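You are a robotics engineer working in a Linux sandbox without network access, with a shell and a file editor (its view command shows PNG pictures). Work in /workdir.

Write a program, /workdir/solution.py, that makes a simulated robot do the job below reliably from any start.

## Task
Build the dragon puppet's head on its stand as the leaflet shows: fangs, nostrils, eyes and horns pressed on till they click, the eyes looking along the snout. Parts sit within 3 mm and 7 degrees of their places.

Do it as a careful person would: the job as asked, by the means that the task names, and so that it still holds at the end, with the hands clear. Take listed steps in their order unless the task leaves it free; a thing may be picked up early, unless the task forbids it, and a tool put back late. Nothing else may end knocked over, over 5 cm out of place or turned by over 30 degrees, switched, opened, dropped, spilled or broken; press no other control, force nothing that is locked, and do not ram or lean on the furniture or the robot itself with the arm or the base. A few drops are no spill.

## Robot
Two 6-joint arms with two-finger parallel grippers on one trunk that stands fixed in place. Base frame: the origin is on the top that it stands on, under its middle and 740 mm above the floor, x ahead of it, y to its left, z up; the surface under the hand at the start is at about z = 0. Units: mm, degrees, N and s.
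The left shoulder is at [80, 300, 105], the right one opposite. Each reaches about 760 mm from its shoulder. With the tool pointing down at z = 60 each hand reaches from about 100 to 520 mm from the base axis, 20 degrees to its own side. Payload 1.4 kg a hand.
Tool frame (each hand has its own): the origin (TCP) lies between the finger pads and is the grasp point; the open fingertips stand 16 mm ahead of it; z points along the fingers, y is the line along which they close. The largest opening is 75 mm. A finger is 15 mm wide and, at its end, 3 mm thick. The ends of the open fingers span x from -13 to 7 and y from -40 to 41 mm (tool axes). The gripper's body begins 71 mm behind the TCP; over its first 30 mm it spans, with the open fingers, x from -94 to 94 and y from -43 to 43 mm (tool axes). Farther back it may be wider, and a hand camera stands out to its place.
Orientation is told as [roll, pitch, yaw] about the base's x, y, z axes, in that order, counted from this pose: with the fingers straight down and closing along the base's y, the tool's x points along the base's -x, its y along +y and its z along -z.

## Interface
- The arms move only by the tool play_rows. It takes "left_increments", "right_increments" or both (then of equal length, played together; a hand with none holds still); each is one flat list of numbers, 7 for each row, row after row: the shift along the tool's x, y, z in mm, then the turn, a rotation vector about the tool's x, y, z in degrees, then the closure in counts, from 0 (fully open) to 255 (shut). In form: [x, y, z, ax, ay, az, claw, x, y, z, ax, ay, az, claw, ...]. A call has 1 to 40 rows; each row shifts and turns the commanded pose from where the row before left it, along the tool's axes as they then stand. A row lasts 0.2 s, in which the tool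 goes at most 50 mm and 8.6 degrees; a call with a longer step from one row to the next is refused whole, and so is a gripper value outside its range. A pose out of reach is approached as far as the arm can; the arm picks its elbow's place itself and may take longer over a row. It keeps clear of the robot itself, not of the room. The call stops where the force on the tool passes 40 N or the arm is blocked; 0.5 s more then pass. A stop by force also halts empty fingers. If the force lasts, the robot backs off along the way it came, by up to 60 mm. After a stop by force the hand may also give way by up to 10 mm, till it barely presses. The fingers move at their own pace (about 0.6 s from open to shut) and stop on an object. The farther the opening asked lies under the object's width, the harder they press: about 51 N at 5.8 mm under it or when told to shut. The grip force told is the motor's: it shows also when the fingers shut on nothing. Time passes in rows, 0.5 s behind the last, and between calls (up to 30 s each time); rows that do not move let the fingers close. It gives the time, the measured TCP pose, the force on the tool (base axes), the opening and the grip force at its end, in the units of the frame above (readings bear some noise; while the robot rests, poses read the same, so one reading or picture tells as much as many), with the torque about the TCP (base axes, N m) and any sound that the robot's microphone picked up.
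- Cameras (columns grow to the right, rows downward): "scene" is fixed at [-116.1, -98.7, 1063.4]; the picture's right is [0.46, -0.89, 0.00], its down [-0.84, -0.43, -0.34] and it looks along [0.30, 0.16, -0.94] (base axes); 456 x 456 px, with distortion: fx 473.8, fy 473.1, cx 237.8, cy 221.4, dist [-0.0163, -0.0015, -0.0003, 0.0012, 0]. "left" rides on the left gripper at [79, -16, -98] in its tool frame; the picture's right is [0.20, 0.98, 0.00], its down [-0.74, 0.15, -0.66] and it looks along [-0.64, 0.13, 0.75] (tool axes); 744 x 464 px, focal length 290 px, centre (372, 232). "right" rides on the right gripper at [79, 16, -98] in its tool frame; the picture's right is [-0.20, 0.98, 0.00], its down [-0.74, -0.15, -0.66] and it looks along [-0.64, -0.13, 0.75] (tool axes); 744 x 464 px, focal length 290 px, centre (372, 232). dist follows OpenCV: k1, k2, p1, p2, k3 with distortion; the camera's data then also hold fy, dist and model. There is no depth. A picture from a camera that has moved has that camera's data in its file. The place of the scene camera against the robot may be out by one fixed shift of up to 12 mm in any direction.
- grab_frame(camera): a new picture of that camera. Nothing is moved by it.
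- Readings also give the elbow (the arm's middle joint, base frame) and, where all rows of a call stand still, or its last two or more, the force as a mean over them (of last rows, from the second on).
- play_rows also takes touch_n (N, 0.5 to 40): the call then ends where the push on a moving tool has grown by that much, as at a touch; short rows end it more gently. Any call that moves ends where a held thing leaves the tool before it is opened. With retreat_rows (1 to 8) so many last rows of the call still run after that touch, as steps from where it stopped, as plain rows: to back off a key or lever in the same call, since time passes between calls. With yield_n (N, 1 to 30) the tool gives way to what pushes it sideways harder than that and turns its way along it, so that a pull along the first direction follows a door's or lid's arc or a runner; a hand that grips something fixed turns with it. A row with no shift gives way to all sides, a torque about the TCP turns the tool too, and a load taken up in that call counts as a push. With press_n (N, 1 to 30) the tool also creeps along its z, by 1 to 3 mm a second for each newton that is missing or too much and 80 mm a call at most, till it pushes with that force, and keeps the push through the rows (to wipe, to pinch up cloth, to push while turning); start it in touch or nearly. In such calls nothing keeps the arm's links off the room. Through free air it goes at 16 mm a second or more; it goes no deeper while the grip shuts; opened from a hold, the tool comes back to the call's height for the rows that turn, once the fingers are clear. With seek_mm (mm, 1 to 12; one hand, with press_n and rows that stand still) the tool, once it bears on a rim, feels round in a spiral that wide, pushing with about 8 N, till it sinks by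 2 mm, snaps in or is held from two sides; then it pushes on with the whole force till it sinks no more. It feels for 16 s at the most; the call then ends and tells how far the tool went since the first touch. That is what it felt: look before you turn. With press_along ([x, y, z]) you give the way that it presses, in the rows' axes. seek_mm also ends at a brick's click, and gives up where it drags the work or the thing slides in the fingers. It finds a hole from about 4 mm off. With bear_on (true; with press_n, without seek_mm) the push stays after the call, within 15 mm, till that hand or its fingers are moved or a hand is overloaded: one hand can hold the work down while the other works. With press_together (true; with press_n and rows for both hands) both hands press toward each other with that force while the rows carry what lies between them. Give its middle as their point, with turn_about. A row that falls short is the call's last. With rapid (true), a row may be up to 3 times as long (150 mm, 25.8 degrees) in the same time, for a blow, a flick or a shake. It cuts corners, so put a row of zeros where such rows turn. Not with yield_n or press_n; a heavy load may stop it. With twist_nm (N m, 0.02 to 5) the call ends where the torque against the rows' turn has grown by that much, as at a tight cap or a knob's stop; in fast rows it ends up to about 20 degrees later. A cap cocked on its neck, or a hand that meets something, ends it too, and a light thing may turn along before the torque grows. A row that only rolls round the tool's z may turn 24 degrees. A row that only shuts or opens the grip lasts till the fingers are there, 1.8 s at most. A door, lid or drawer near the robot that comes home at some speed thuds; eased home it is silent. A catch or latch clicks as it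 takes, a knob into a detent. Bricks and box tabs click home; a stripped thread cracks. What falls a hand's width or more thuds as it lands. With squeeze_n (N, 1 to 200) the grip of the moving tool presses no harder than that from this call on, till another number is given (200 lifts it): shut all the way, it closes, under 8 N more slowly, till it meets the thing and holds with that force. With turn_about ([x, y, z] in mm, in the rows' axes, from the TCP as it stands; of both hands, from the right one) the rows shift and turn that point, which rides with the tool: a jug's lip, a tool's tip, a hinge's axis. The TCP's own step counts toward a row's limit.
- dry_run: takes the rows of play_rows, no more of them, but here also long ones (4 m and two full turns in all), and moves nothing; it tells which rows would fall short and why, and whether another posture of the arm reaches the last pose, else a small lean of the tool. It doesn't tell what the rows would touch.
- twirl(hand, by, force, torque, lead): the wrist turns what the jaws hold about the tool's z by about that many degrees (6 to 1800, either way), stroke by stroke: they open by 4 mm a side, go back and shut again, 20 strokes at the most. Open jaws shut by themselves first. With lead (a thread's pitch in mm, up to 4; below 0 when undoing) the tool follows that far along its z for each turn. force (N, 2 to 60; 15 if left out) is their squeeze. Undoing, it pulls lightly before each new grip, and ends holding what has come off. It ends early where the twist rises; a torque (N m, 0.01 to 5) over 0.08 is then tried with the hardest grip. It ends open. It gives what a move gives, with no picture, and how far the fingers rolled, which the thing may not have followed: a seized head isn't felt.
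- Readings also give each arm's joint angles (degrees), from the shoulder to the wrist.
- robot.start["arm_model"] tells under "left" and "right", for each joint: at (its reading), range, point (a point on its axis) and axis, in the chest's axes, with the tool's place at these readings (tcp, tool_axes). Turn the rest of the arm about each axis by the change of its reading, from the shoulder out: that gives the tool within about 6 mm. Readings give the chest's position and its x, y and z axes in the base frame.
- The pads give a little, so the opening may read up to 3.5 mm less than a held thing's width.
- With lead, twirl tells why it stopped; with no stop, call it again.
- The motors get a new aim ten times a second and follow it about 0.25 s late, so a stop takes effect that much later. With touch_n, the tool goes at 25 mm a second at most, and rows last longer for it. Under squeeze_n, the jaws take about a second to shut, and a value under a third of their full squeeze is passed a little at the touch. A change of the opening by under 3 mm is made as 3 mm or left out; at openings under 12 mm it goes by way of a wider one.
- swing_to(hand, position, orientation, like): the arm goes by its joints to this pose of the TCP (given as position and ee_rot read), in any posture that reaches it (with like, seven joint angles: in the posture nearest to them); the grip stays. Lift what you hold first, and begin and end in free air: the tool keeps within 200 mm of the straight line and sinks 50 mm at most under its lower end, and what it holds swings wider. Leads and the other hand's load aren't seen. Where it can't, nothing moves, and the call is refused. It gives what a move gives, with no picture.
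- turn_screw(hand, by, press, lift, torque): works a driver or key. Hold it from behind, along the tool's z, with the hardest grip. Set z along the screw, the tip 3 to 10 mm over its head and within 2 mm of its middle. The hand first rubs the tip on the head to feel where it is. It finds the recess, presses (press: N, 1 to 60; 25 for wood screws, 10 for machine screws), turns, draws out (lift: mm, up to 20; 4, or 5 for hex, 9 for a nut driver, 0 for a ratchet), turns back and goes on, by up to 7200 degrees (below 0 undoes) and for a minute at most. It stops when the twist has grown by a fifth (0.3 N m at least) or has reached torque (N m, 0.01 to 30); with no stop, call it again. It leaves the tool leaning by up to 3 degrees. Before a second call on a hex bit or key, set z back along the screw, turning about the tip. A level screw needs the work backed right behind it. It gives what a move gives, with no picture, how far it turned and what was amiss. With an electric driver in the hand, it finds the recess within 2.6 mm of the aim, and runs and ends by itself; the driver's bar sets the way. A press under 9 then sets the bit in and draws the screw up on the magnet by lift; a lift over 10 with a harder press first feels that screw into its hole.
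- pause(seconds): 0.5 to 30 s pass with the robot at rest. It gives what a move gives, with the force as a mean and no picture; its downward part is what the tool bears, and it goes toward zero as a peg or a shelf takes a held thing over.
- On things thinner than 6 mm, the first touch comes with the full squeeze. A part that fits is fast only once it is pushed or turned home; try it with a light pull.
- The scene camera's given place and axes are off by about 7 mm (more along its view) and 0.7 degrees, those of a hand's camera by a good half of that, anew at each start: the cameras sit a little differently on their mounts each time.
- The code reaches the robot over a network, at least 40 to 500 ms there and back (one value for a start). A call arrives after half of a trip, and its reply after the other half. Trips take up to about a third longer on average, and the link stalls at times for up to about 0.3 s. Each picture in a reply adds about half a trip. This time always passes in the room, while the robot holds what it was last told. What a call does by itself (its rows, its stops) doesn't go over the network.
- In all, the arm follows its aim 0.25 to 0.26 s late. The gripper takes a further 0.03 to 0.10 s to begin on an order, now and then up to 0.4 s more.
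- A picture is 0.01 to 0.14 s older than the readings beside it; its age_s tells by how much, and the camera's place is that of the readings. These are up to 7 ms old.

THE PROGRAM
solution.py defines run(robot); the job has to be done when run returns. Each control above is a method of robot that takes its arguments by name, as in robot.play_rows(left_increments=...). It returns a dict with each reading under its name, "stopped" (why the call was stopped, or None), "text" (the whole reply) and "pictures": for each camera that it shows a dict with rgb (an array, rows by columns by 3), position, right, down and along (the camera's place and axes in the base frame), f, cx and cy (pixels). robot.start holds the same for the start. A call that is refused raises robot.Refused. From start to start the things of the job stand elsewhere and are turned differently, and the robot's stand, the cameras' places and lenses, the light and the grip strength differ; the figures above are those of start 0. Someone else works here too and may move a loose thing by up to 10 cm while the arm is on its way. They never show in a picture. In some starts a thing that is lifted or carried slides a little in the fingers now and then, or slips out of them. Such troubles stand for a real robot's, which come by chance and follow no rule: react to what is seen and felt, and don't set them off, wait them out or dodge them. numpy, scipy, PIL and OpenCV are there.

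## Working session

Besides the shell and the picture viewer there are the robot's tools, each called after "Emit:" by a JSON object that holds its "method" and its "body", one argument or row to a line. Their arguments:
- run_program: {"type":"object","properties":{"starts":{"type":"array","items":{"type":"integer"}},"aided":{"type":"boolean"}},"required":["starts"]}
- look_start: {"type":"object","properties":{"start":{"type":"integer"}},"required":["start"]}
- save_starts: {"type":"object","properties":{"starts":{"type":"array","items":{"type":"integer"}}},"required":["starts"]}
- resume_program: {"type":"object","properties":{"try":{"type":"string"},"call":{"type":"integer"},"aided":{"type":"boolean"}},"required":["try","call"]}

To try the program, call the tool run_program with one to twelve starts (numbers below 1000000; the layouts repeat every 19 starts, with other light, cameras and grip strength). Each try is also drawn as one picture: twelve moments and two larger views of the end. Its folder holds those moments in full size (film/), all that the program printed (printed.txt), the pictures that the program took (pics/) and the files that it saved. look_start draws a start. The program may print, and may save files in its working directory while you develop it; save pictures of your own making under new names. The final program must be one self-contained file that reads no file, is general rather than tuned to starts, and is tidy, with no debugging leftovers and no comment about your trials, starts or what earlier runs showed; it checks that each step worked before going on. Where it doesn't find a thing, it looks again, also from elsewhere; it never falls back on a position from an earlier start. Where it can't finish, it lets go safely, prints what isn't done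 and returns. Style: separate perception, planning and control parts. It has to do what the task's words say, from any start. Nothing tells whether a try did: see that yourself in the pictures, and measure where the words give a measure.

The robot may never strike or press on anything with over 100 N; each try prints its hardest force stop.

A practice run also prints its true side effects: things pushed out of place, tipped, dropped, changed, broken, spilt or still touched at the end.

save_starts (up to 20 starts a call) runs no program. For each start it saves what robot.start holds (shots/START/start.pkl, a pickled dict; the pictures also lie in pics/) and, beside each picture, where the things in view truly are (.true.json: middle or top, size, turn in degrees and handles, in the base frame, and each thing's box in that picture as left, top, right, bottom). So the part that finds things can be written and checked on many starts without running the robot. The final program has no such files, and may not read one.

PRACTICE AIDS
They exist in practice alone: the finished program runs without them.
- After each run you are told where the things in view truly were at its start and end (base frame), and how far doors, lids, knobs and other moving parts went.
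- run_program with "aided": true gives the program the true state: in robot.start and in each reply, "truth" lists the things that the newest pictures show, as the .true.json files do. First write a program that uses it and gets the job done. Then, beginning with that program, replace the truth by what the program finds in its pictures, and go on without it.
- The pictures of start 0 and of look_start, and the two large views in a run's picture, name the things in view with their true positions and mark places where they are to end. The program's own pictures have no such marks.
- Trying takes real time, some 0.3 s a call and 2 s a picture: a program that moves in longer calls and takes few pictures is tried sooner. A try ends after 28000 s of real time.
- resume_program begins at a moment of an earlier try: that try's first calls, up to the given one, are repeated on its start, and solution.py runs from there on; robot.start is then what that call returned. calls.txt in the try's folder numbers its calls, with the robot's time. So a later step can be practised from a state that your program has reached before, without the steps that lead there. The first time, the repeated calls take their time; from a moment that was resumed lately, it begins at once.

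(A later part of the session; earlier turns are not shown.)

View /workdir/tmp/a.png

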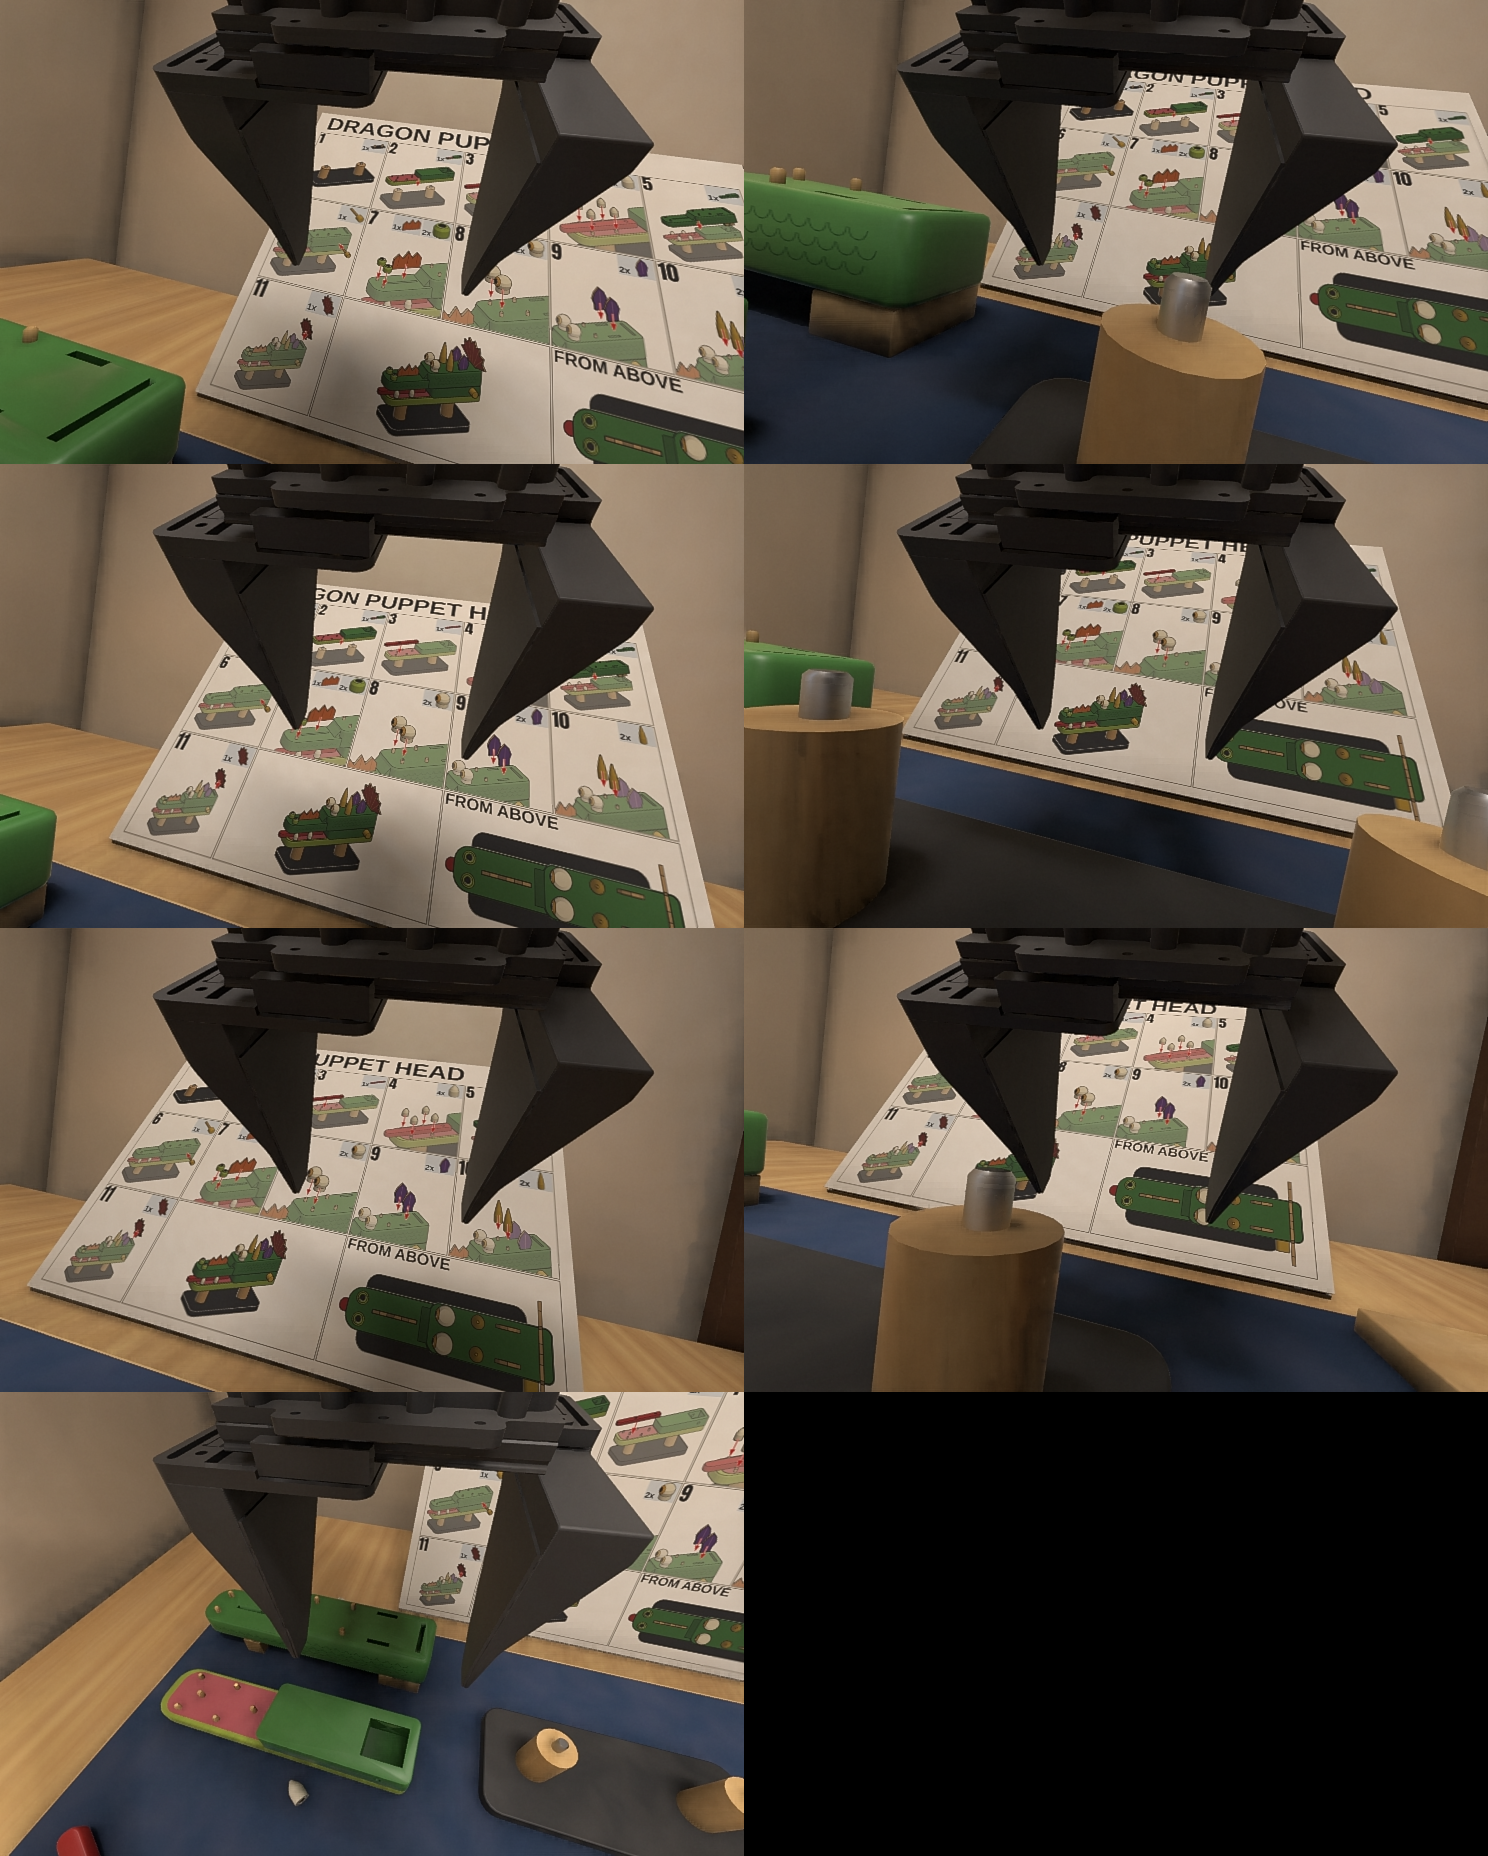

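View /workdir/runs/003_start0/film.png

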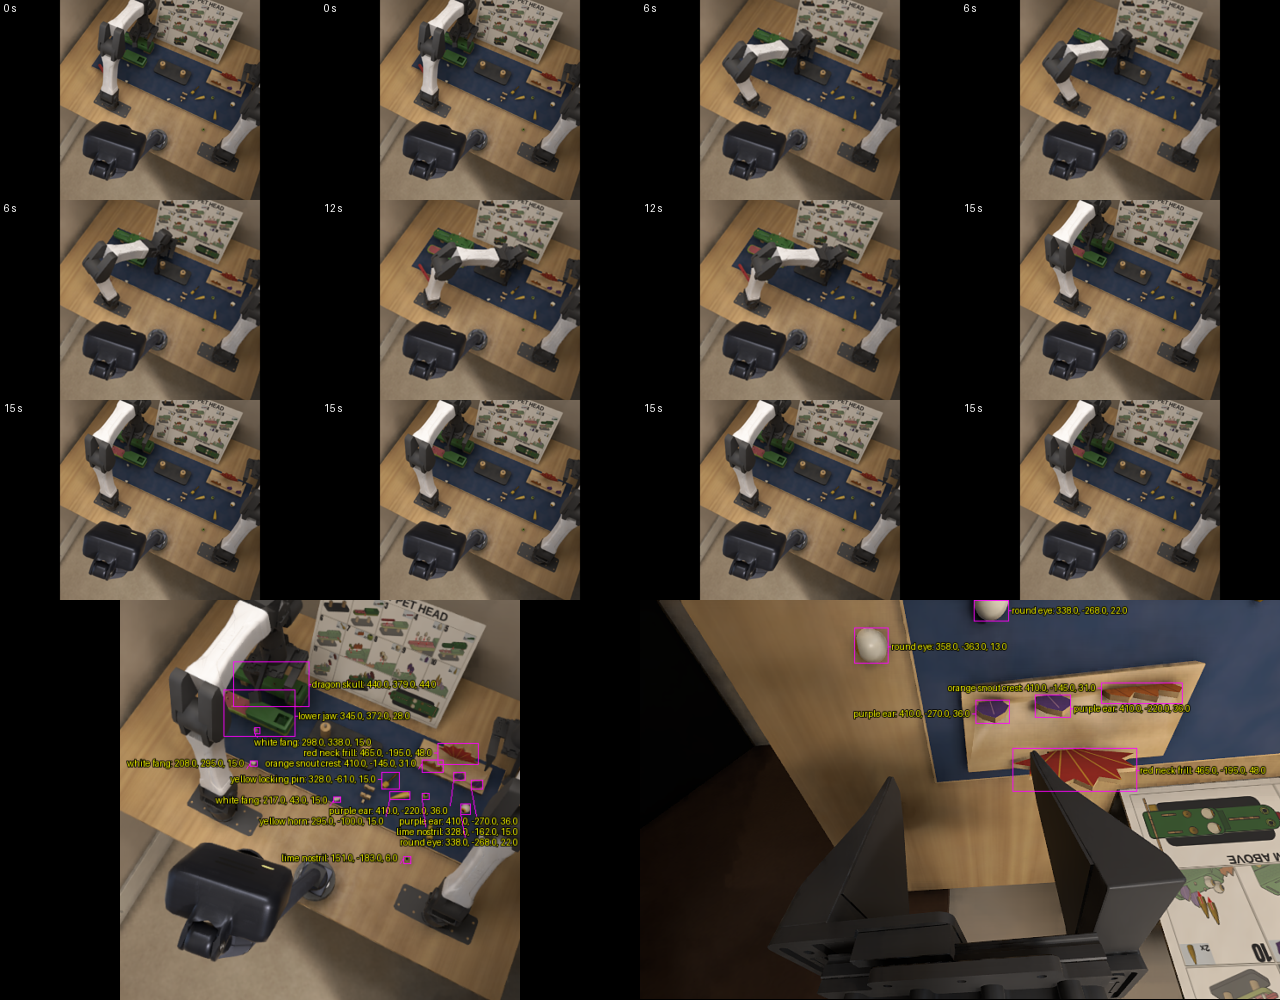

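```bash
cd /workdir
cat > kin.py <<'E'
import numpy as np, math
from scipy.spatial.transform import Rotation as Rot
R0=np.diag([-1.,1.,-1.])
def rpy(r): return Rot.from_euler('xyz',r,degrees=True).as_matrix()@R0
def to_rpy(R): return Rot.from_matrix(R@R0.T).as_euler('xyz',degrees=True)
L1,L2,L3,L4,OFF,EO=264.0,252.25,74.0,166.3,44.0,13.77
LO=np.array([-148,-88,2,-88,2,-118.]);HI=np.array([173,118,175,88,178,118.])
def fk(side,q,full=False):
    s=1 if side=='left' else -1
    q=np.radians(q); a=-s*q[0]
    e=np.array([math.cos(a),math.sin(a),0]); n=np.array([-e[1],e[0],0]); Z=np.array([0,0,1.])
    d=lambda t: math.sin(t)*e+math.cos(t)*Z
    S=np.array([60,300*s,105.])+20*e
    E=S+L1*d(q[1]); P=E+L2*d(q[1]+q[2]-math.radians(EO))
    t=q[1]+q[2]+q[3]; u=d(t); x0=d(t+math.pi/2)
    W=P+L3*u
    b=s*(q[4]-math.pi/2)
    z=math.cos(b)*u+math.sin(b)*n; y0=np.cross(z,x0)
    c=-s*q[5]
    x=math.cos(c)*x0+math.sin(c)*y0; y=np.cross(z,x)
    p=W+L4*z+OFF*x
    R=np.stack([x,y,z],1)
    return (p,R,(S,E,P,W)) if full else (p,R)
def ik(side,p,R):
    s=1 if side=='left' else -1
    x,y,z=R.T
    W=p-L4*z-OFF*x
    v=W-np.array([60,300*s,105.]); a=math.atan2(v[1],v[0])
    e=np.array([math.cos(a),math.sin(a),0]); n=np.array([-e[1],e[0],0]); Z=np.array([0,0,1.])
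    b=math.asin(np.clip(z@n,-1,1)); t=math.atan2(z@e,z[2])%(2*math.pi)
    u=math.sin(t)*e+math.cos(t)*Z; x0=math.cos(t)*e-math.sin(t)*Z; y0=np.cross(z,x0)
    c=math.atan2(x@y0,x@x0)
    P=v-L3*u; r=P@e-20; h=P[2]
    cs=(r*r+h*h-L1*L1-L2*L2)/(2*L1*L2)
    if abs(cs)>1: return None
    el=math.acos(cs)
    q2=math.atan2(r,h)-math.atan2(L2*math.sin(el),L1+L2*cs)
    q3=el+math.radians(EO)
    return np.degrees([-s*a,q2,q3,t-q2-q3,math.pi/2+s*b,-s*c])
def margin(q): return -99 if q is None else min((q-LO).min(),(HI-q).min())
E
python3 - <<'E'
from kin import *
import pickle
for k in range(3):
  s=pickle.load(open(f'shots/{k}/start.pkl','rb'))
  for side in('left','right'):
    q=np.delete(s['arm_model'][side]['at'],2)
    p,R=fk(side,q); print(side,q,(p-s[side+'_position']).round(2),(to_rpy(R)-s[side+'_ee_rot']).round(2),(ik(side,p,R)-q).round(3))
print('max z for pitch at radius x')
for pit in (0,-10,-20,-30,-45,-60):
    out=[]
    for x in range(150,700,50):
        zs=[z for z in range(0,500,2) if margin(ik('left',np.array([x,300,z]),rpy([0,pit,0])))>2]
        out.append((min(zs),max(zs)) if zs else None)
    print(pit,out)
E
```

```text
left [ 0.37 25.7  78.17 77.33 89.68  0.32] [-0.1  -0.16 -0.08] [-0.01  0.   -0.05] [-0.  0.  0. -0.  0. -0.]
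right [ 0.34 26.54 73.62 81.66 89.91  0.79] [-0.01  0.07 -0.02] [-0.04  0.02 -0.05] [ 0. -0.  0. -0.  0.  0.]
left [ 0.33 25.78 75.51 79.97 89.91  0.41] [ 0.05 -0.02 -0.13] [ 0.02 -0.04 -0.02] [-0. -0.  0. -0.  0. -0.]
right [ 0.32 26.37 73.09 82.51 89.82  0.1 ] [-0.05 -0.02 -0.06] [-0.02 -0.03  0.02] [ 0. -0.  0.  0.  0.  0.]
left [ 0.39 25.62 75.69 79.8  89.75  0.38] [ 0.11 -0.11  0.17] [-0.04  0.01 -0.01] [-0.  0. -0. -0.  0. -0.]
right [ 0.3  26.38 73.18 82.39 89.88  0.41] [0.01 0.03 0.06] [ 0.01  0.05 -0.01] [-0. -0.  0. -0.  0. -0.]
max z for pitch at radius x
0 [(0, 134), (0, 156), (0, 168), (0, 170), (0, 162), (0, 144), (0, 112), (0, 60), None, None, None]
-10 [(0, 150), (0, 182), (0, 200), (0, 208), (0, 206), (0, 196), (0, 172), (0, 134), (0, 66), None, None]
-20 [(0, 172), (0, 212), (0, 236), (0, 250), (0, 252), (0, 246), (0, 228), (0, 198), (0, 148), (0, 56), None]
-30 [(0, 200), (0, 248), (0, 278), (0, 294), (0, 300), (0, 296), (0, 282), (0, 256), (0, 214), (0, 148), (0, 42)]
-45 [(84, 264), (0, 316), (0, 346), (0, 366), (0, 372), (0, 370), (0, 358), (0, 336), (0, 298), (0, 252), (0, 186)]
-60 [None, (124, 398), (40, 426), (36, 440), (0, 446), (0, 442), (0, 428), (0, 406), (0, 376), (0, 340), (0, 290)]
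```

```bash
cd /workdir; cat > lib0.py <<'E'
import cv2, pickle
class Arm:
    def __init__(s,robot,side):
        s.r=robot; s.side=side; s.claw=0; s.upd(robot.start); s.cp=s.p.copy(); s.cR=s.R.copy(); s.log=[]
    def upd(s,d):
        s.d=d; s.q=np.delete(d[s.side+'_joint angles'],2); s.p,s.R=fk(s.side,s.q)
    def play(s,poses,quiet=False,**k):
        rows=[];p0,Ra=s.cp,s.cR
        for p,R in poses:
            rows+=list(Ra.T@(p-p0))+list(Rot.from_matrix(Ra.T@R).as_rotvec(degrees=True))+[s.claw]; p0,Ra=p,R
        for i in range(0,len(rows),280):
            d=s.r.play_rows(**{s.side+'_increments':[float(x) for x in rows[i:i+280]]},**k)
            if d['stopped'] or 'out of reach' in d['text']: print('STOP',d['stopped'],[l for l in d['text'].split('\n') if 'reach' in l]); break
        s.cp,s.cR=p0,Ra; s.upd(d)
        if not quiet: print(s.side,'cmd',p0.round(1),to_rpy(Ra).round(1),'err',(s.p-p0).round(1),'dq',(s.q-ik(s.side,p0,Ra)).round(2),'F',d[s.side+'_contact_force'])
        return d
    def line(s,p,R,step=40,ang=7,**k):
        p=np.array(p,float); rv=Rot.from_matrix(s.cR.T@R).as_rotvec()
        n=max(1,int(math.ceil(max(np.linalg.norm(p-s.cp)/step,np.degrees(np.linalg.norm(rv))/ang))))
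        return s.play([(s.cp+(p-s.cp)*i/n,s.cR@Rot.from_rotvec(rv*i/n).as_matrix()) for i in range(1,n+1)],**k)
    def joint(s,p,R,**k):
        q1=ik(s.side,np.array(p,float),R); q0=ik(s.side,s.cp,s.cR)
        assert margin(q1)>1,(p,q1)
        for n in range(1,200):
            ps=[fk(s.side,q0+(q1-q0)*i/n) for i in range(n+1)]
            if all(np.linalg.norm(a[0]-b[0])<45 and np.degrees(Rot.from_matrix(a[1].T@b[1]).magnitude())<8 for a,b in zip(ps,ps[1:])): break
        return s.play(ps[1:],**k)
    def shot(s,tag=''):
        d=s.r.grab_frame(camera=s.side); pic=d['pictures'][s.side]
        s.log.append(dict(side=s.side,q=s.q,tag=tag,pic=pic,truth=d.get('truth'),open=s.d[s.side+'_opening'],qc=ik(s.side,s.cp,s.cR),F=s.d[s.side+'_contact_force'],M=s.d[s.side+'_moment']))
        return pic
E
cat > main0.py <<'E'
def run(robot):
    L=Arm(robot,'left'); R=Arm(robot,'right')
    L.joint([380,300,220],rpy([0,-25,0])); R.joint([380,-300,220],rpy([0,-25,0]))
    # gripper seen by the other hand
    L.joint([400,60,260],rpy([0,-30,0]))
    R.joint([400,-150,290],rpy([0,-50,70])); R.shot('grip')
    L.joint([400,60,260],rpy([0,-30,-70])); R.shot('grip')
    L.claw=255
    L.joint([400,60,260],rpy([0,-30,0])); R.shot('grip'); L.shot('closed')
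    L.claw=128
    L.joint([400,60,260],rpy([0,-60,-30])); R.shot('grip'); L.shot('half')
    L.claw=0
    R.joint([380,-300,220],rpy([0,-25,0]))
    for y in (200,130,60,-10):
        for x,z in((560,250),(510,150)):
            L.joint([x,y,z],rpy([0,-28,0])); L.shot('leaflet')
    L.joint([450,100,230],rpy([0,-30,0]))
    L.joint([380,300,220],rpy([0,-25,0]))
    pickle.dump(L.log+R.log,open('log.pkl','wb'))
E
cat kin.py lib0.py main0.py > solution.py; python3 - <<'E'
from kin import *
for y in (200,130,60,-10):
    for x,z in((560,250),(510,150)): print(ik('left',np.array([x,y,z]),rpy([0,-28,0])))
print(ik('right',np.array([400,-150,290]),rpy([0,-50,70])),ik('left',np.array([400,60,260]),rpy([0,-30,-70])),ik('left',np.array([400,60,260]),rpy([0,-30,0])))
# leaflet corners from scene image of start 0
import pickle
p=pickle.load(open('shots/7/start.pkl','rb'))['pictures']['scene']
def ray(u,v): return p['along']+p['right']*(u-p['cx'])/p['f']+p['down']*(v-p['cy'])/p['f']
for u,v in((273,160),(125,163)):
    r=ray(u,v); print(p['position']+r*(0-p['position'][2])/r[2])
r=ray(272,50)
for z in(200,250,300): print(p['position']+r*(z-p['position'][2])/r[2])
E
```

```text
None
[13.68202279 27.10657611 66.79473982 58.7768437  96.37559666 12.13091993]
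None
[ 22.48223141  33.78322058  56.34690753  63.70505282 100.34206278
  20.07271339]
None
[ 30.29600209  47.04971247  33.39901625  74.89168693 103.69970172
  27.28786375]
None
None
[ 10.52422375   7.66889232  65.80062602  75.34418228  48.70914163
 -47.47053957] [ 31.34065084  31.24024458  32.34631741  92.14579079  71.79942842
 -34.71456339] [ 39.13466736  31.47572315  31.92014027  92.47985986 108.39538598
  35.17121415]
[522.97605577 -95.05800303   0.        ]
[538.15087455 322.85034287   0.        ]
[730.14497    -95.60346908 200.        ]
[681.33836863 -87.32179759 250.        ]
[632.53176726 -79.0401261  300.        ]
```

```bash
cd /workdir; cat > main0.py <<'E'
def ok(side,p,r):
    r=list(r)
    for k in range(60):
        if margin(ik(side,np.array(p,float),rpy(r)))>3: return p,rpy(r)
        r[1]-=1
    raise Exception((p,r))
def run(robot):
    L=Arm(robot,'left'); R=Arm(robot,'right')
    L.joint([380,300,220],rpy([0,-25,0])); R.joint([380,-300,220],rpy([0,-25,0]))
    L.joint(*ok('left',[400,60,250],[0,-30,0]))
    R.joint([400,-150,290],rpy([0,-50,70])); R.shot('grip')
    L.joint(*ok('left',[400,80,250],[0,-30,-70])); R.shot('grip')
    L.claw=255
    L.joint(*ok('left',[400,60,250],[0,-30,0])); R.shot('grip'); L.shot('closed')
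    L.claw=128
    L.joint([400,60,260],rpy([0,-60,-30])); R.shot('grip'); L.shot('half')
    L.claw=0
    R.joint([380,-300,220],rpy([0,-25,0]))
    for y in (230,150,70,-10):
        for x,z in((560,290),(520,190)):
            L.joint(*ok('left',[x,y,z],[0,-35,0])); L.shot('leaflet')
    L.joint(*ok('left',[450,100,230],[0,-30,0]))
    L.joint([380,300,220],rpy([0,-25,0]))
    pickle.dump(L.log+R.log,open('log.pkl','wb'))
E
cat kin.py lib0.py main0.py > solution.py; python3 - <<'E'
exec(open('solution.py').read())
for y in (230,150,70,-10):
    for x,z in((560,290),(520,190)): print(to_rpy(ok('left',[x,y,z],[0,-35,0])[1]))
E
```

```text
[  0. -46.   0.]
[  0. -35.   0.]
[  0. -50.   0.]
[  0. -35.   0.]
[  0. -57.   0.]
[  0. -35.   0.]
[  0. -66.   0.]
[  0. -44.   0.]
```

Emit:
{"method": "run_program", "body": {
  "starts": [0]
}}

```text
start 0: the program ran to its end; ended at 37 s after 32 calls; force stops 0; side effects: none; picture: runs/004_start0/film.png
truly, at the start (base frame, mm): lower jaw middle [345.0, 372.0, 28.0], turned -90.0 degrees; red tongue middle [198.0, 429.0, 14.0], turned -120.0 degrees; dragon skull middle [440.0, 379.0, 44.0], turned -90.0 degrees; yellow locking pin middle [328.0, -61.0, 15.0], turned -108.0 degrees; orange snout crest middle [410.0, -145.0, 31.0], turned -90.0 degrees; red neck frill middle [465.0, -195.0, 48.0], turned -90.0 degrees; purple ear middle [410.0, -220.0, 36.0], turned -90.0 degrees; purple ear middle [410.0, -270.0, 36.0], turned -90.0 degrees; white fang middle [298.0, 338.0, 15.0], turned -34.0 degrees; white fang middle [217.0, 43.0, 15.0], turned 46.0 degrees; white fang middle [208.0, 295.0, 15.0], turned -4.0 degrees; lime nostril middle [151.0, -183.0, 6.0], turned 71.0 degrees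; round eye middle [358.0, -363.0, 13.0], turned 84.0 degrees; yellow horn middle [295.0, -100.0, 15.0], turned 65.0 degrees; lime nostril middle [328.0, -162.0, 15.0], turned 37.0 degrees; round eye middle [338.0, -268.0, 22.0], turned -21.0 degrees
truly, at the end (base frame, mm): lower jaw middle [345.0, 372.0, 28.0], turned -90.0 degrees; red tongue middle [198.0, 429.0, 14.0], turned -120.0 degrees; dragon skull middle [440.0, 379.0, 44.0], turned -90.0 degrees; yellow locking pin middle [328.0, -61.0, 15.0], turned -108.0 degrees; orange snout crest middle [410.0, -145.0, 31.0], turned -90.0 degrees; red neck frill middle [465.0, -195.0, 48.0], turned -90.0 degrees; purple ear middle [410.0, -220.0, 36.0], turned -90.0 degrees; purple ear middle [410.0, -270.0, 36.0], turned -90.0 degrees; white fang middle [298.0, 338.0, 15.0], turned -34.0 degrees; white fang middle [515.0, 383.0, 6.0], turned -98.0 degrees; white fang middle [217.0, 43.0, 15.0], turned 46.0 degrees; white fang middle [208.0, 295.0, 15.0], turned -4.0 degrees; lime nostril middle [151.0, -183.0, 6.0], turned 71.0 degrees; round eye middle [358.0, -363.0, 13.0], turned 84.0 degrees; yellow horn middle [295.0, -100.0, 15.0], turned 65.0 degrees; lime nostril middle [328.0, -162.0, 15.0], turned 37.0 degrees
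left cmd [380. 300. 220.] [  0. -25.   0.] err [ 0.5 -0.2 -1. ] dq [ 0.    0.53 -0.43  0.4  -0.1  -0.1 ] F [3.7, -1.3, 2.3]
right cmd [ 380. -300.  220.] [  0. -25.   0.] err [0.  1.  0.3] dq [ 0.1   0.13 -0.23  0.2  -0.1   0.2 ] F [-1.2, 0.5, -0.7]
left cmd [400.  60. 250.] [ -0. -32.   0.] err [-0.9  1.   0.6] dq [-0.09 -0.47  0.58 -0.22 -0.18 -0.14] F [3.2, -2.4, 2.9]
right cmd [ 400. -150.  290.] [ -0. -50.  70.] err [ 0.9 -1.9 -0.3] dq [-0.22 -0.07  0.1  -0.14  0.29  0.27] F [-4.2, -0.5, -4.0]
left cmd [400.  80. 250.] [  0. -31. -70.] err [ 0.5 -0.6  0.1] dq [ 0.1   0.34 -0.56  0.21  0.2   0.27] F [4.5, -2.8, 4.5]
left cmd [400.  60. 250.] [  0. -32.   0.] err [-0.1  1.5 -0. ] dq [-0.29 -0.27  0.38 -0.12 -0.38 -0.24] F [-0.9, 1.8, -1.7]
left cmd [400.  60. 260.] [  0. -60. -30.] err [ 1. -0. -0.] dq [ 0.03  0.32 -0.41  0.28  0.32  0.2 ] F [1.7, -0.8, 0.3]
right cmd [ 380. -300.  220.] [  0. -25.   0.] err [ 0.8  1.4 -0.4] dq [ 0.2   0.13 -0.03 -0.1  -0.1   0.  ] F [3.6, 0.2, 3.6]
left cmd [560. 230. 290.] [ -0. -46.   0.] err [1.  0.1 4.8] dq [ 0.03 -1.07  1.41 -1.45  0.16 -0.15] F [-3.4, 0.4, -2.6]
left cmd [520. 230. 190.] [  0. -35.   0.] err [-1.2  2.3 -4.7] dq [-0.21  0.52 -0.06  0.64  0.13  0.06] F [5.5, -2.3, 2.7]
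left cmd [560. 150. 290.] [ -0. -50.  -0.] err [ 0.9  0.4 -2.8] dq [-0.11 -1.87  4.36 -2.54 -0.07  0.18] F [1.9, -0.5, 0.2]
left cmd [520. 150. 190.] [ -0. -35.   0.] err [0.1 1.3 1.6] dq [-0.03 -0.15 -0.07  0.08  0.4   0.15] F [6.4, -2.1, 2.6]
left cmd [560.  70. 290.] [ -0. -57.   0.] err [ 0.6 -0.2 -1.8] dq [ 0.01  0.6  -0.82  0.5   0.1   0.05] F [3.9, -2.5, 1.4]
left cmd [520.  70. 190.] [ -0. -35.   0.] err [ 0.8 -0.1 -0.8] dq [ 0.04  0.38 -0.48  0.16  0.21 -0.08] F [5.4, -4.0, 2.2]
left cmd [560. -10. 290.] [  0. -66.  -0.] err [-0.1  0.9  0.2] dq [-0.07  0.17 -0.5   0.46  0.01  0.19] F [-1.9, 1.8, -1.5]
left cmd [520. -10. 190.] [ -0. -44.   0.] err [-0.3 -0.4  1.6] dq [ 0.11  1.15 -2.63  1.37  0.18 -0.06] F [-1.2, 1.0, 0.0]
left cmd [450. 100. 230.] [  0. -30.  -0.] err [-0.8  0.6  1.6] dq [-0.    0.04 -0.5   0.5   0.08  0.14] F [2.9, -3.8, 4.9]
left cmd [380. 300. 220.] [  0. -25.   0.] err [-0.3 -1.1  0. ] dq [ 0.3  -0.07  0.07  0.    0.3   0.4 ] F [1.9, -0.1, 1.7]
```

```bash
cd /workdir; cat > mont.py <<'E'
import sys,pickle,cv2,numpy as np
def mont(ims,cols,out='tmp/a.png',scale=1):
    ims=[cv2.resize(i,None,fx=scale,fy=scale,interpolation=cv2.INTER_AREA if scale<1 else cv2.INTER_CUBIC) for i in ims]
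    h=max(i.shape[0] for i in ims);w=max(i.shape[1] for i in ims)
    ims=[cv2.copyMakeBorder(i,0,h-i.shape[0],0,w-i.shape[1],cv2.BORDER_CONSTANT) for i in ims]
    while len(ims)%cols: ims.append(ims[0]*0)
    cv2.imwrite(out,np.vstack([np.hstack(ims[i:i+cols]) for i in range(0,len(ims),cols)]))
def up(rgb,g=1.0,label=None):
    im=np.ascontiguousarray(rgb[::-1,::-1,::-1])
    if g!=1: im=(255*(im/255.)**g).astype(np.uint8)
    if label is not None: cv2.putText(im,str(label),(5,25),0,0.8,(255,255,255),2)
    return im
E
python3 - <<'E'
from mont import *
log=pickle.load(open('runs/004_start0/log.pkl','rb'))
print([l['tag'] for l in log],[l['open'] for l in log])
mont([up(l['pic']['rgb'],0.6) for l in log if l['tag']!='leaflet'],2)
mont([up(l['pic']['rgb'],0.9) for l in log if l['tag']=='leaflet'],2,'tmp/b.png')
E
```

```text
['closed', 'half', 'leaflet', 'leaflet', 'leaflet', 'leaflet', 'leaflet', 'leaflet', 'leaflet', 'leaflet', 'grip', 'grip', 'grip', 'grip'] [0.0, 37.1, 75.1, 75.1, 75.1, 75.1, 75.1, 75.1, 75.1, 75.1, 75.1, 75.1, 75.1, 75.1]
```

View /workdir/tmp/a.png

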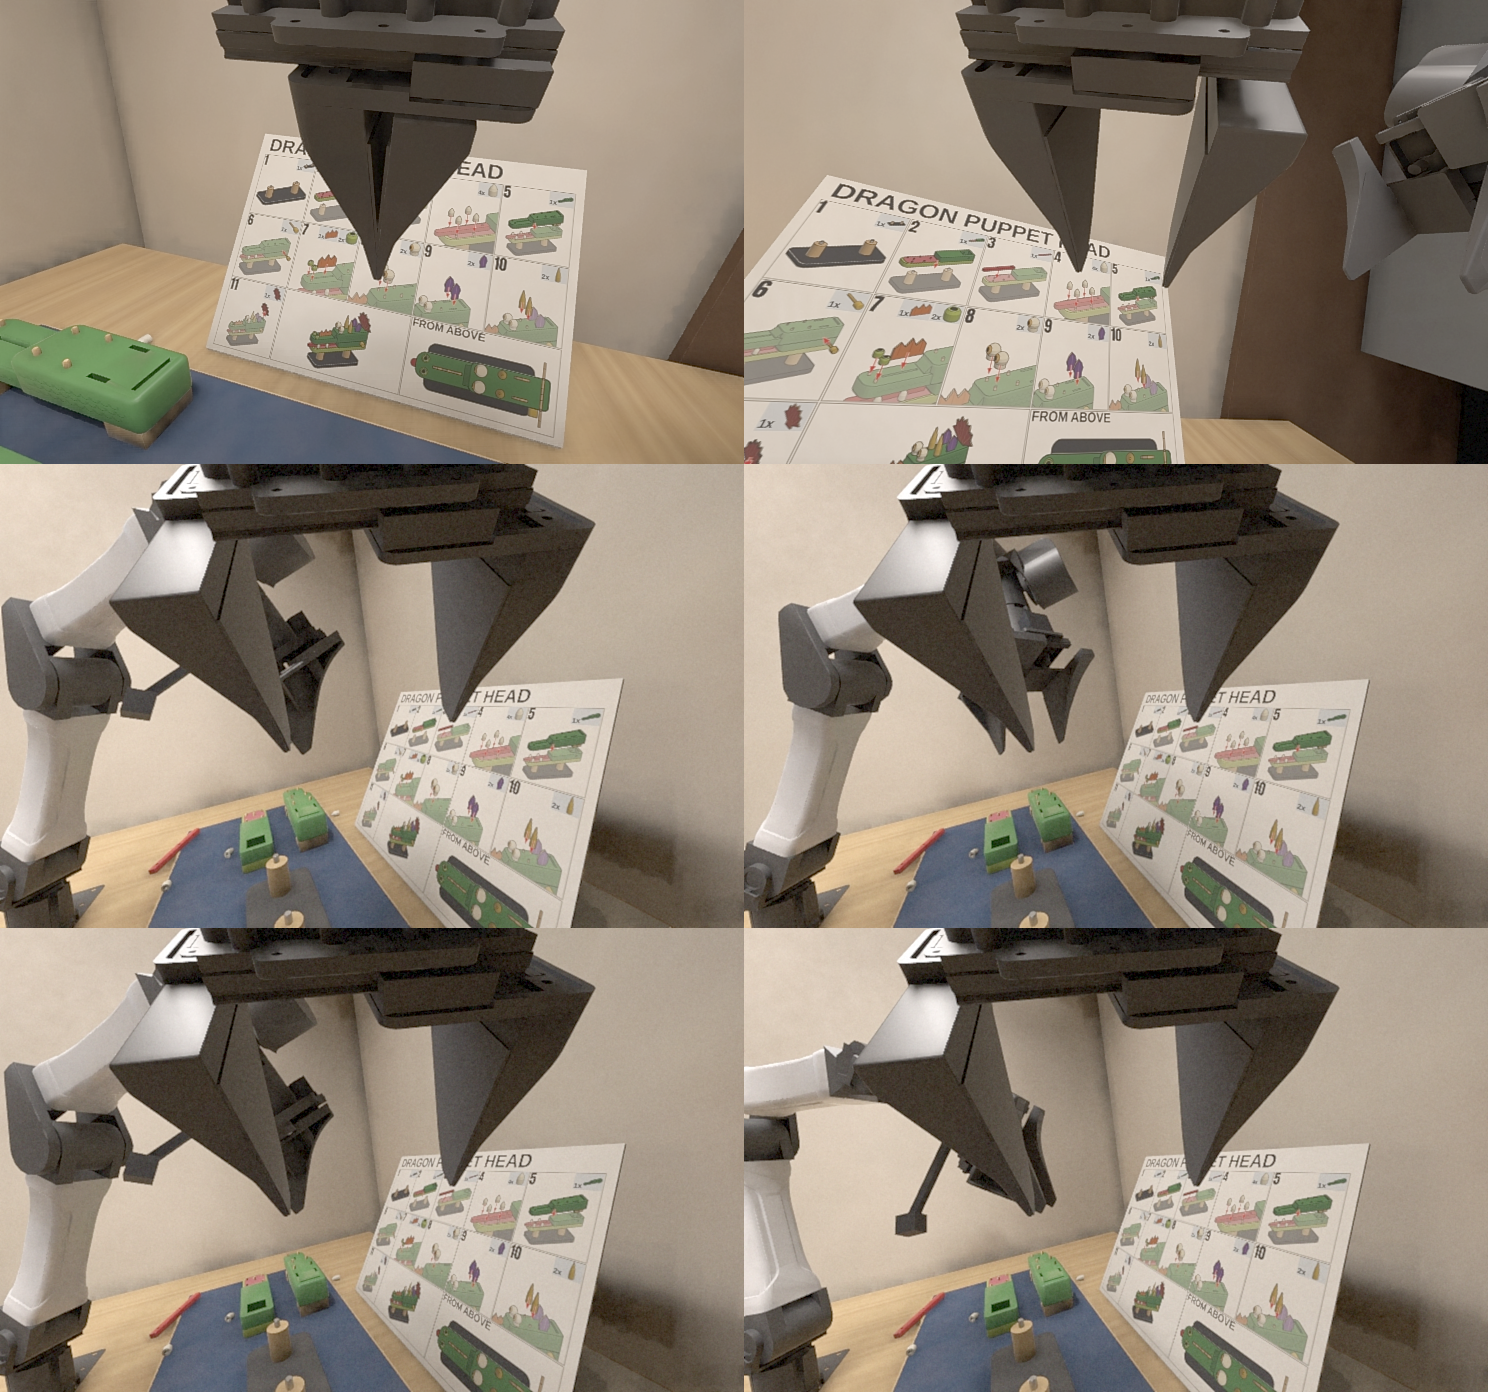

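View /workdir/tmp/b.png

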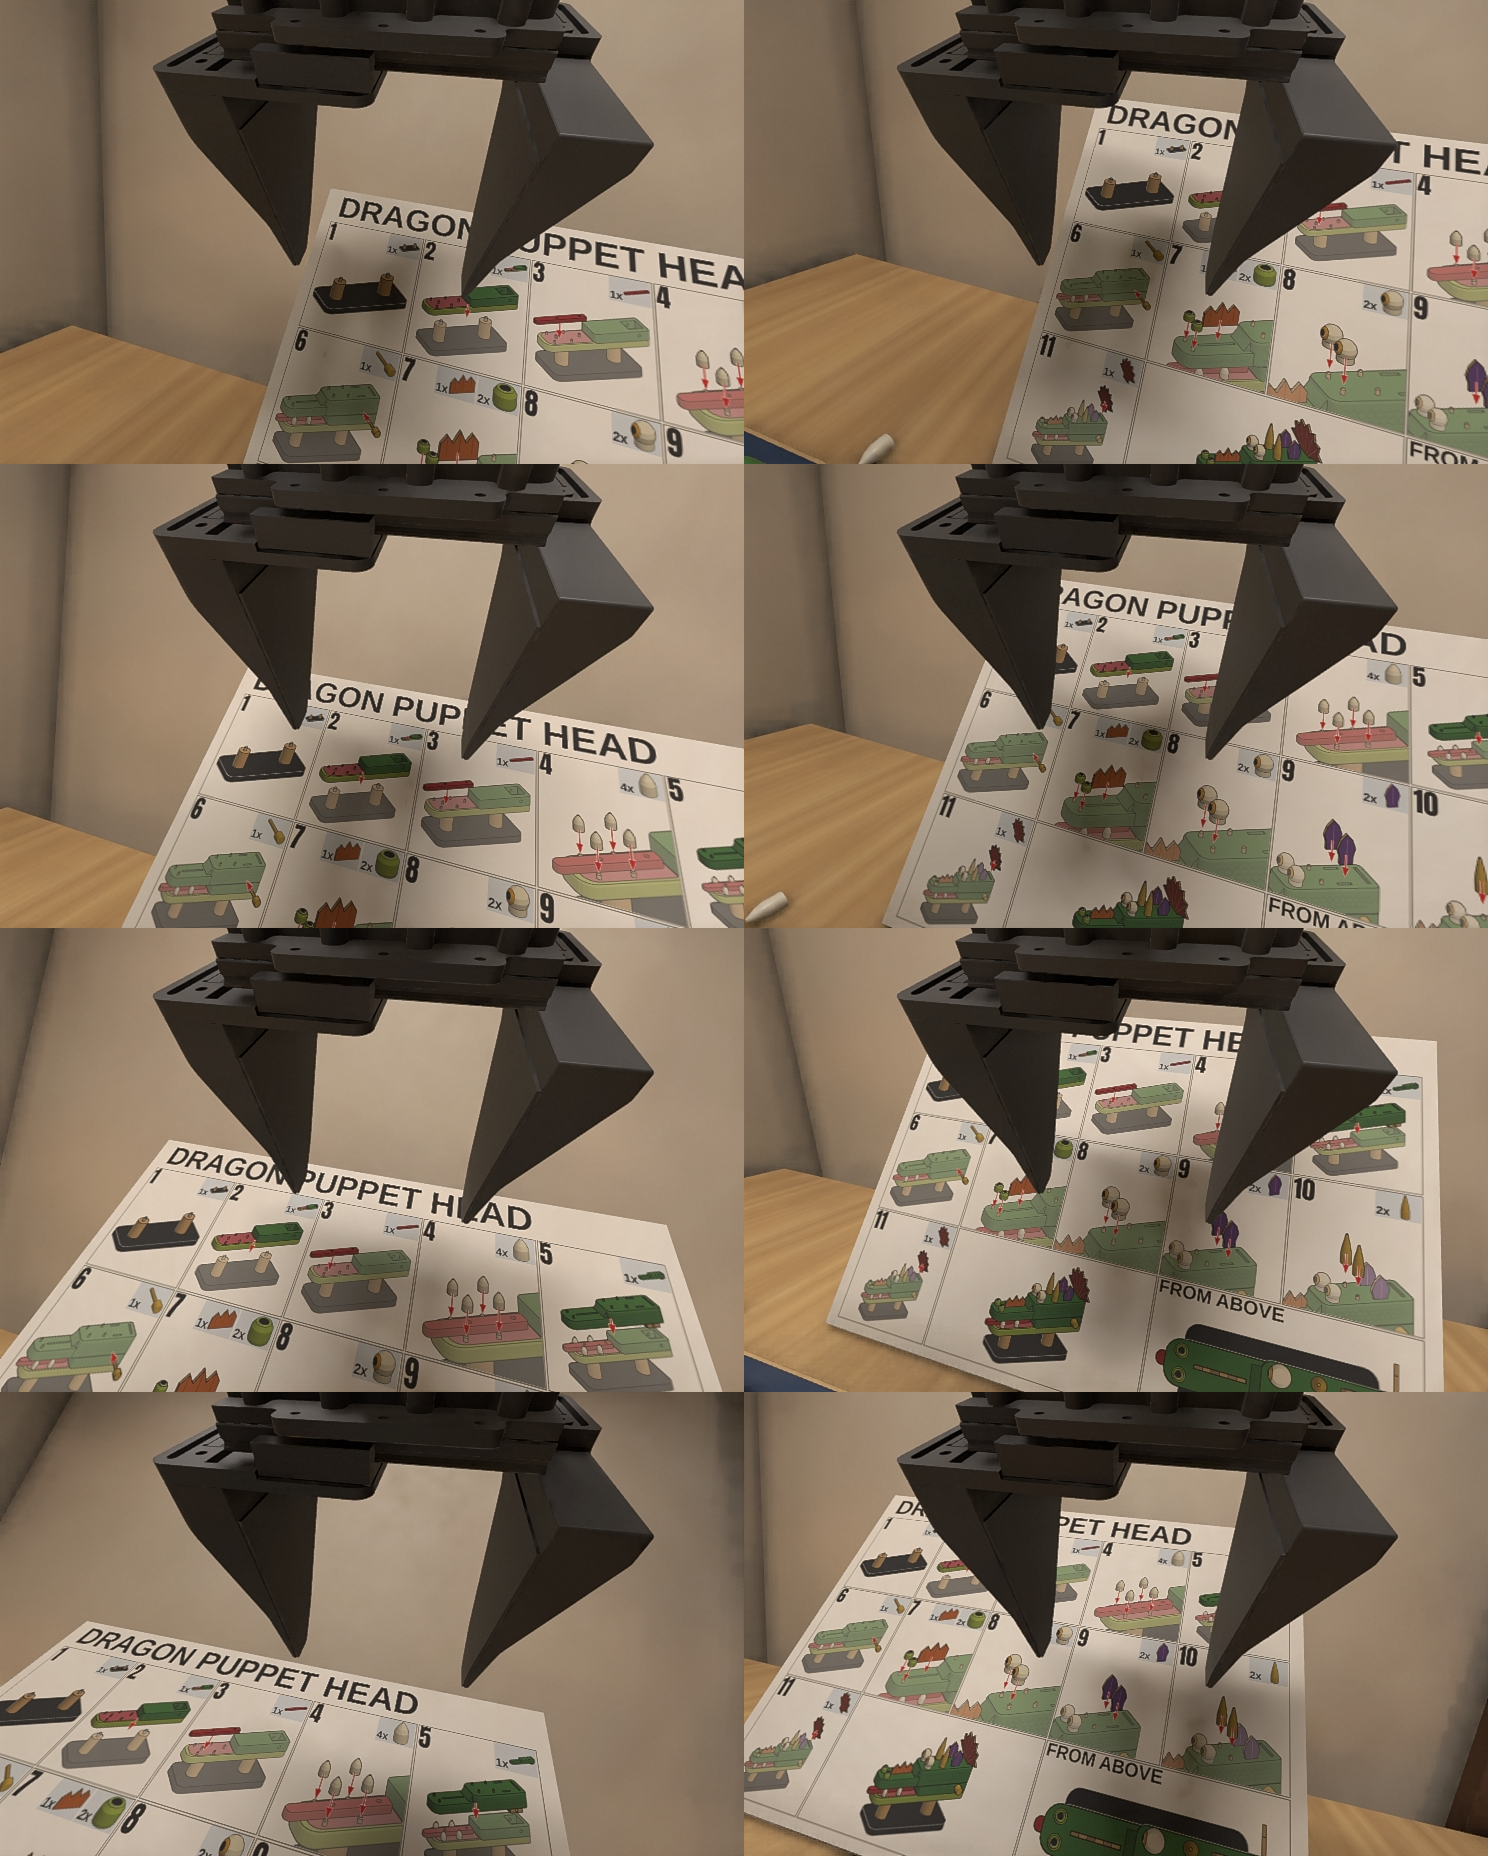

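```bash
cd /workdir; cat > col0.py <<'E'
CAM={'left':(np.array([79,-16,-98.]),np.array([[.2,.98,0],[-.74,.15,-.66],[-.64,.13,.75]]).T),'right':(np.array([79,16,-98.]),np.array([[-.2,.98,0],[-.74,-.15,-.66],[-.64,-.13,.75]]).T)}
def spheres(side,q,op=75):
    p,R,(S,E,P,W)=fk(side,q,True)
    t=[]
    for s in(-1,1):
        t+=[(-3,s*(op/2+2),10,8),(-10,s*(op/2+5),-10,14),(-25,s*(op/2+10),-35,22),(-25,s*(op/2+12),-62,25),(-65,s*(op/2+12),-62,25)]
        t+=[(-25,s*35,-88,25),(-70,s*35,-88,25)]
    t+=[(-44,0,-120,40),(-44,0,-165,40),(-84,0,-166,40)]+[tuple(CAM[side][0]+[5,0,-8])+(25,),(30,0,-130,15)]
    t=np.array(t,float); c=p+t[:,:3]@R.T
    a=[E+(P-E)*k for k in(0,.2,.4,.6,.8,1)]
    return np.vstack([c,a]),np.r_[t[:,3],[45]*6]
def clear(side,q,boxes):
    c,r=spheres(side,q); m=(c[:,2]-r-9).min()
    for ce,R,h in boxes:
        d=np.abs((c-ce)@R)-h
        m=min(m,(np.linalg.norm(np.maximum(d,0),axis=1)+np.minimum(d.max(1),0)-r).min())
    return m
def box(lo,hi): lo=np.array(lo,float);hi=np.array(hi,float); return ((lo+hi)/2,np.eye(3),(hi-lo)/2)
def boxes0(dy=0):
    Rl=Rot.from_euler('y',25,degrees=True).as_matrix()
    return [box([410,250+dy,0],[470,505+dy,78]),box([315,250+dy,0],[375,495+dy,48]),box([330,5+dy,0],[410,185+dy,76]),box([390,-300+dy,0],[480,-110+dy,86]),box([100,-400+dy,0],[400,500+dy,37]),
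      (np.array([522,110+dy,0])+Rl@[10,0,170],Rl,np.array([10,220,170.])),box([-60,-60,0],[60,60,900]),box([0,230,0],[130,370,200]),box([0,-370,0],[130,-230,200])]
def pathok(side,a,b,boxes,m=10):
    n=int(np.abs(a-b).max()/3)+2
    return all(clear(side,a+(b-a)*k,boxes)>m for k in np.linspace(0,1,n))
def view_pose(side,T,D,uv,R):
    c,C=CAM[side]; d=np.array([(uv[0]-372)/290,(uv[1]-232)/290,1]); d/=np.linalg.norm(d)
    return np.array(T)-R@(c+C@d*D)
E
cat > gen.py <<'E'
exec(open('kin.py').read());exec(open('col0.py').read())
rng=np.random.default_rng(0);B=boxes0()
tg={'left':[('jaw',(345,440,30),120,4),('jaw',(345,300,40),130,4),('jawall',(345,370,30),190,4),('skull',(440,450,55),125,4),('skull',(440,320,65),125,5),('skullall',(440,380,55),200,3),('stand',(370,95,50),160,5),('tongue',(198,429,14),140,4),('fang',(298,338,15),120,3),('fang',(217,43,15),120,2),('dowel',(250,-20,15),130,2)],
'right':[('rack',(410,-145,35),120,4),('rack',(410,-245,35),120,4),('frill',(465,-195,50),150,4),('pin',(328,-61,15),120,4),('horn',(295,-100,15),120,3),('nos',(328,-162,15),115,3),('eye',(338,-268,22),115,5),('stand',(370,95,50),170,4),('dowel',(250,-20,15),120,2),('nos',(151,-183,6),130,2)]}
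plan={}
for side in tg:
    home=ik(side,np.array([380,300 if side=='left' else -300,220.]),rpy([0,-25,0])); cur=home; out=[]
    for name,T,D,n in tg[side]:
        cand=[]
        for it in range(4000):
            R=Rot.from_euler('z',rng.uniform(-180,180),degrees=True).as_matrix()@rpy([rng.normal()*12,rng.uniform(-50,25),0])
            uv=(rng.uniform(300,440),rng.uniform(80,140)); p=view_pose(side,T,D*rng.uniform(.9,1.15),uv,R); q=ik(side,p,R)
            if margin(q)>4 and q[2]>35 and clear(side,q,B)>14:
                v=p+R@CAM[side][0]-T; cand.append((q,v/np.linalg.norm(v)))
        ch=[cand[0]]
        while len(ch)<n: ch.append(max(cand,key=lambda c:min(np.linalg.norm(c[1]-x[1]) for x in ch)))
        for q,v in ch:
            if not pathok(side,cur,q,B):
                for it in range(3000):
                    w=(cur+q)/2+rng.normal(size=6)*min(40,5+it/20)
                    if margin(w)>3 and w[2]>35 and pathok(side,cur,w,B) and pathok(side,w,q,B): out.append((None,w.round(2).tolist())); break
                else: print('fail',name); continue
            out.append((name,q.round(2).tolist())); cur=q
        print(side,name,len(cand))
    if not pathok(side,cur,home,B):
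        for it in range(3000):
            w=(cur+home)/2+rng.normal(size=6)*min(40,5+it/20)
            if margin(w)>3 and pathok(side,cur,w,B) and pathok(side,w,home,B): out.append((None,w.round(2).tolist())); break
    out.append((None,home.round(2).tolist())); plan[side]=out
open('main0.py','w').write('PLAN='+repr(plan)+'''
def run(robot):
    A={s:Arm(robot,s) for s in PLAN}
    A['left'].joint([380,300,220],rpy([0,-25,0]),quiet=True); A['right'].joint([380,-300,220],rpy([0,-25,0]),quiet=True)
    for s in PLAN:
        for name,q in PLAN[s]:
            A[s].joint(*fk(s,np.array(q)),quiet=True)
            if name: A[s].shot(name)
        for c in (64,128,192,255,0):
            A[s].claw=c; A[s].play([(A[s].cp,A[s].cR)]*2,quiet=True); A[s].shot('fing')
    pickle.dump(A['left'].log+A['right'].log,open('log.pkl','wb'))
''')
E
python3 gen.py; cat kin.py lib0.py main0.py > solution.py
```

```text
left jaw 54
left jaw 417
left jawall 1608
left skull 70
left skull 327
left skullall 1243
left stand 778
left tongue 93
left fang 1
left fang 17
left dowel 75
right rack 2
Traceback (most recent call last):
  File "/workdir/gen.py", line 15, in <module>
    ch=[cand[0]]
        ~~~~^^^
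IndexError: list index out of range
```

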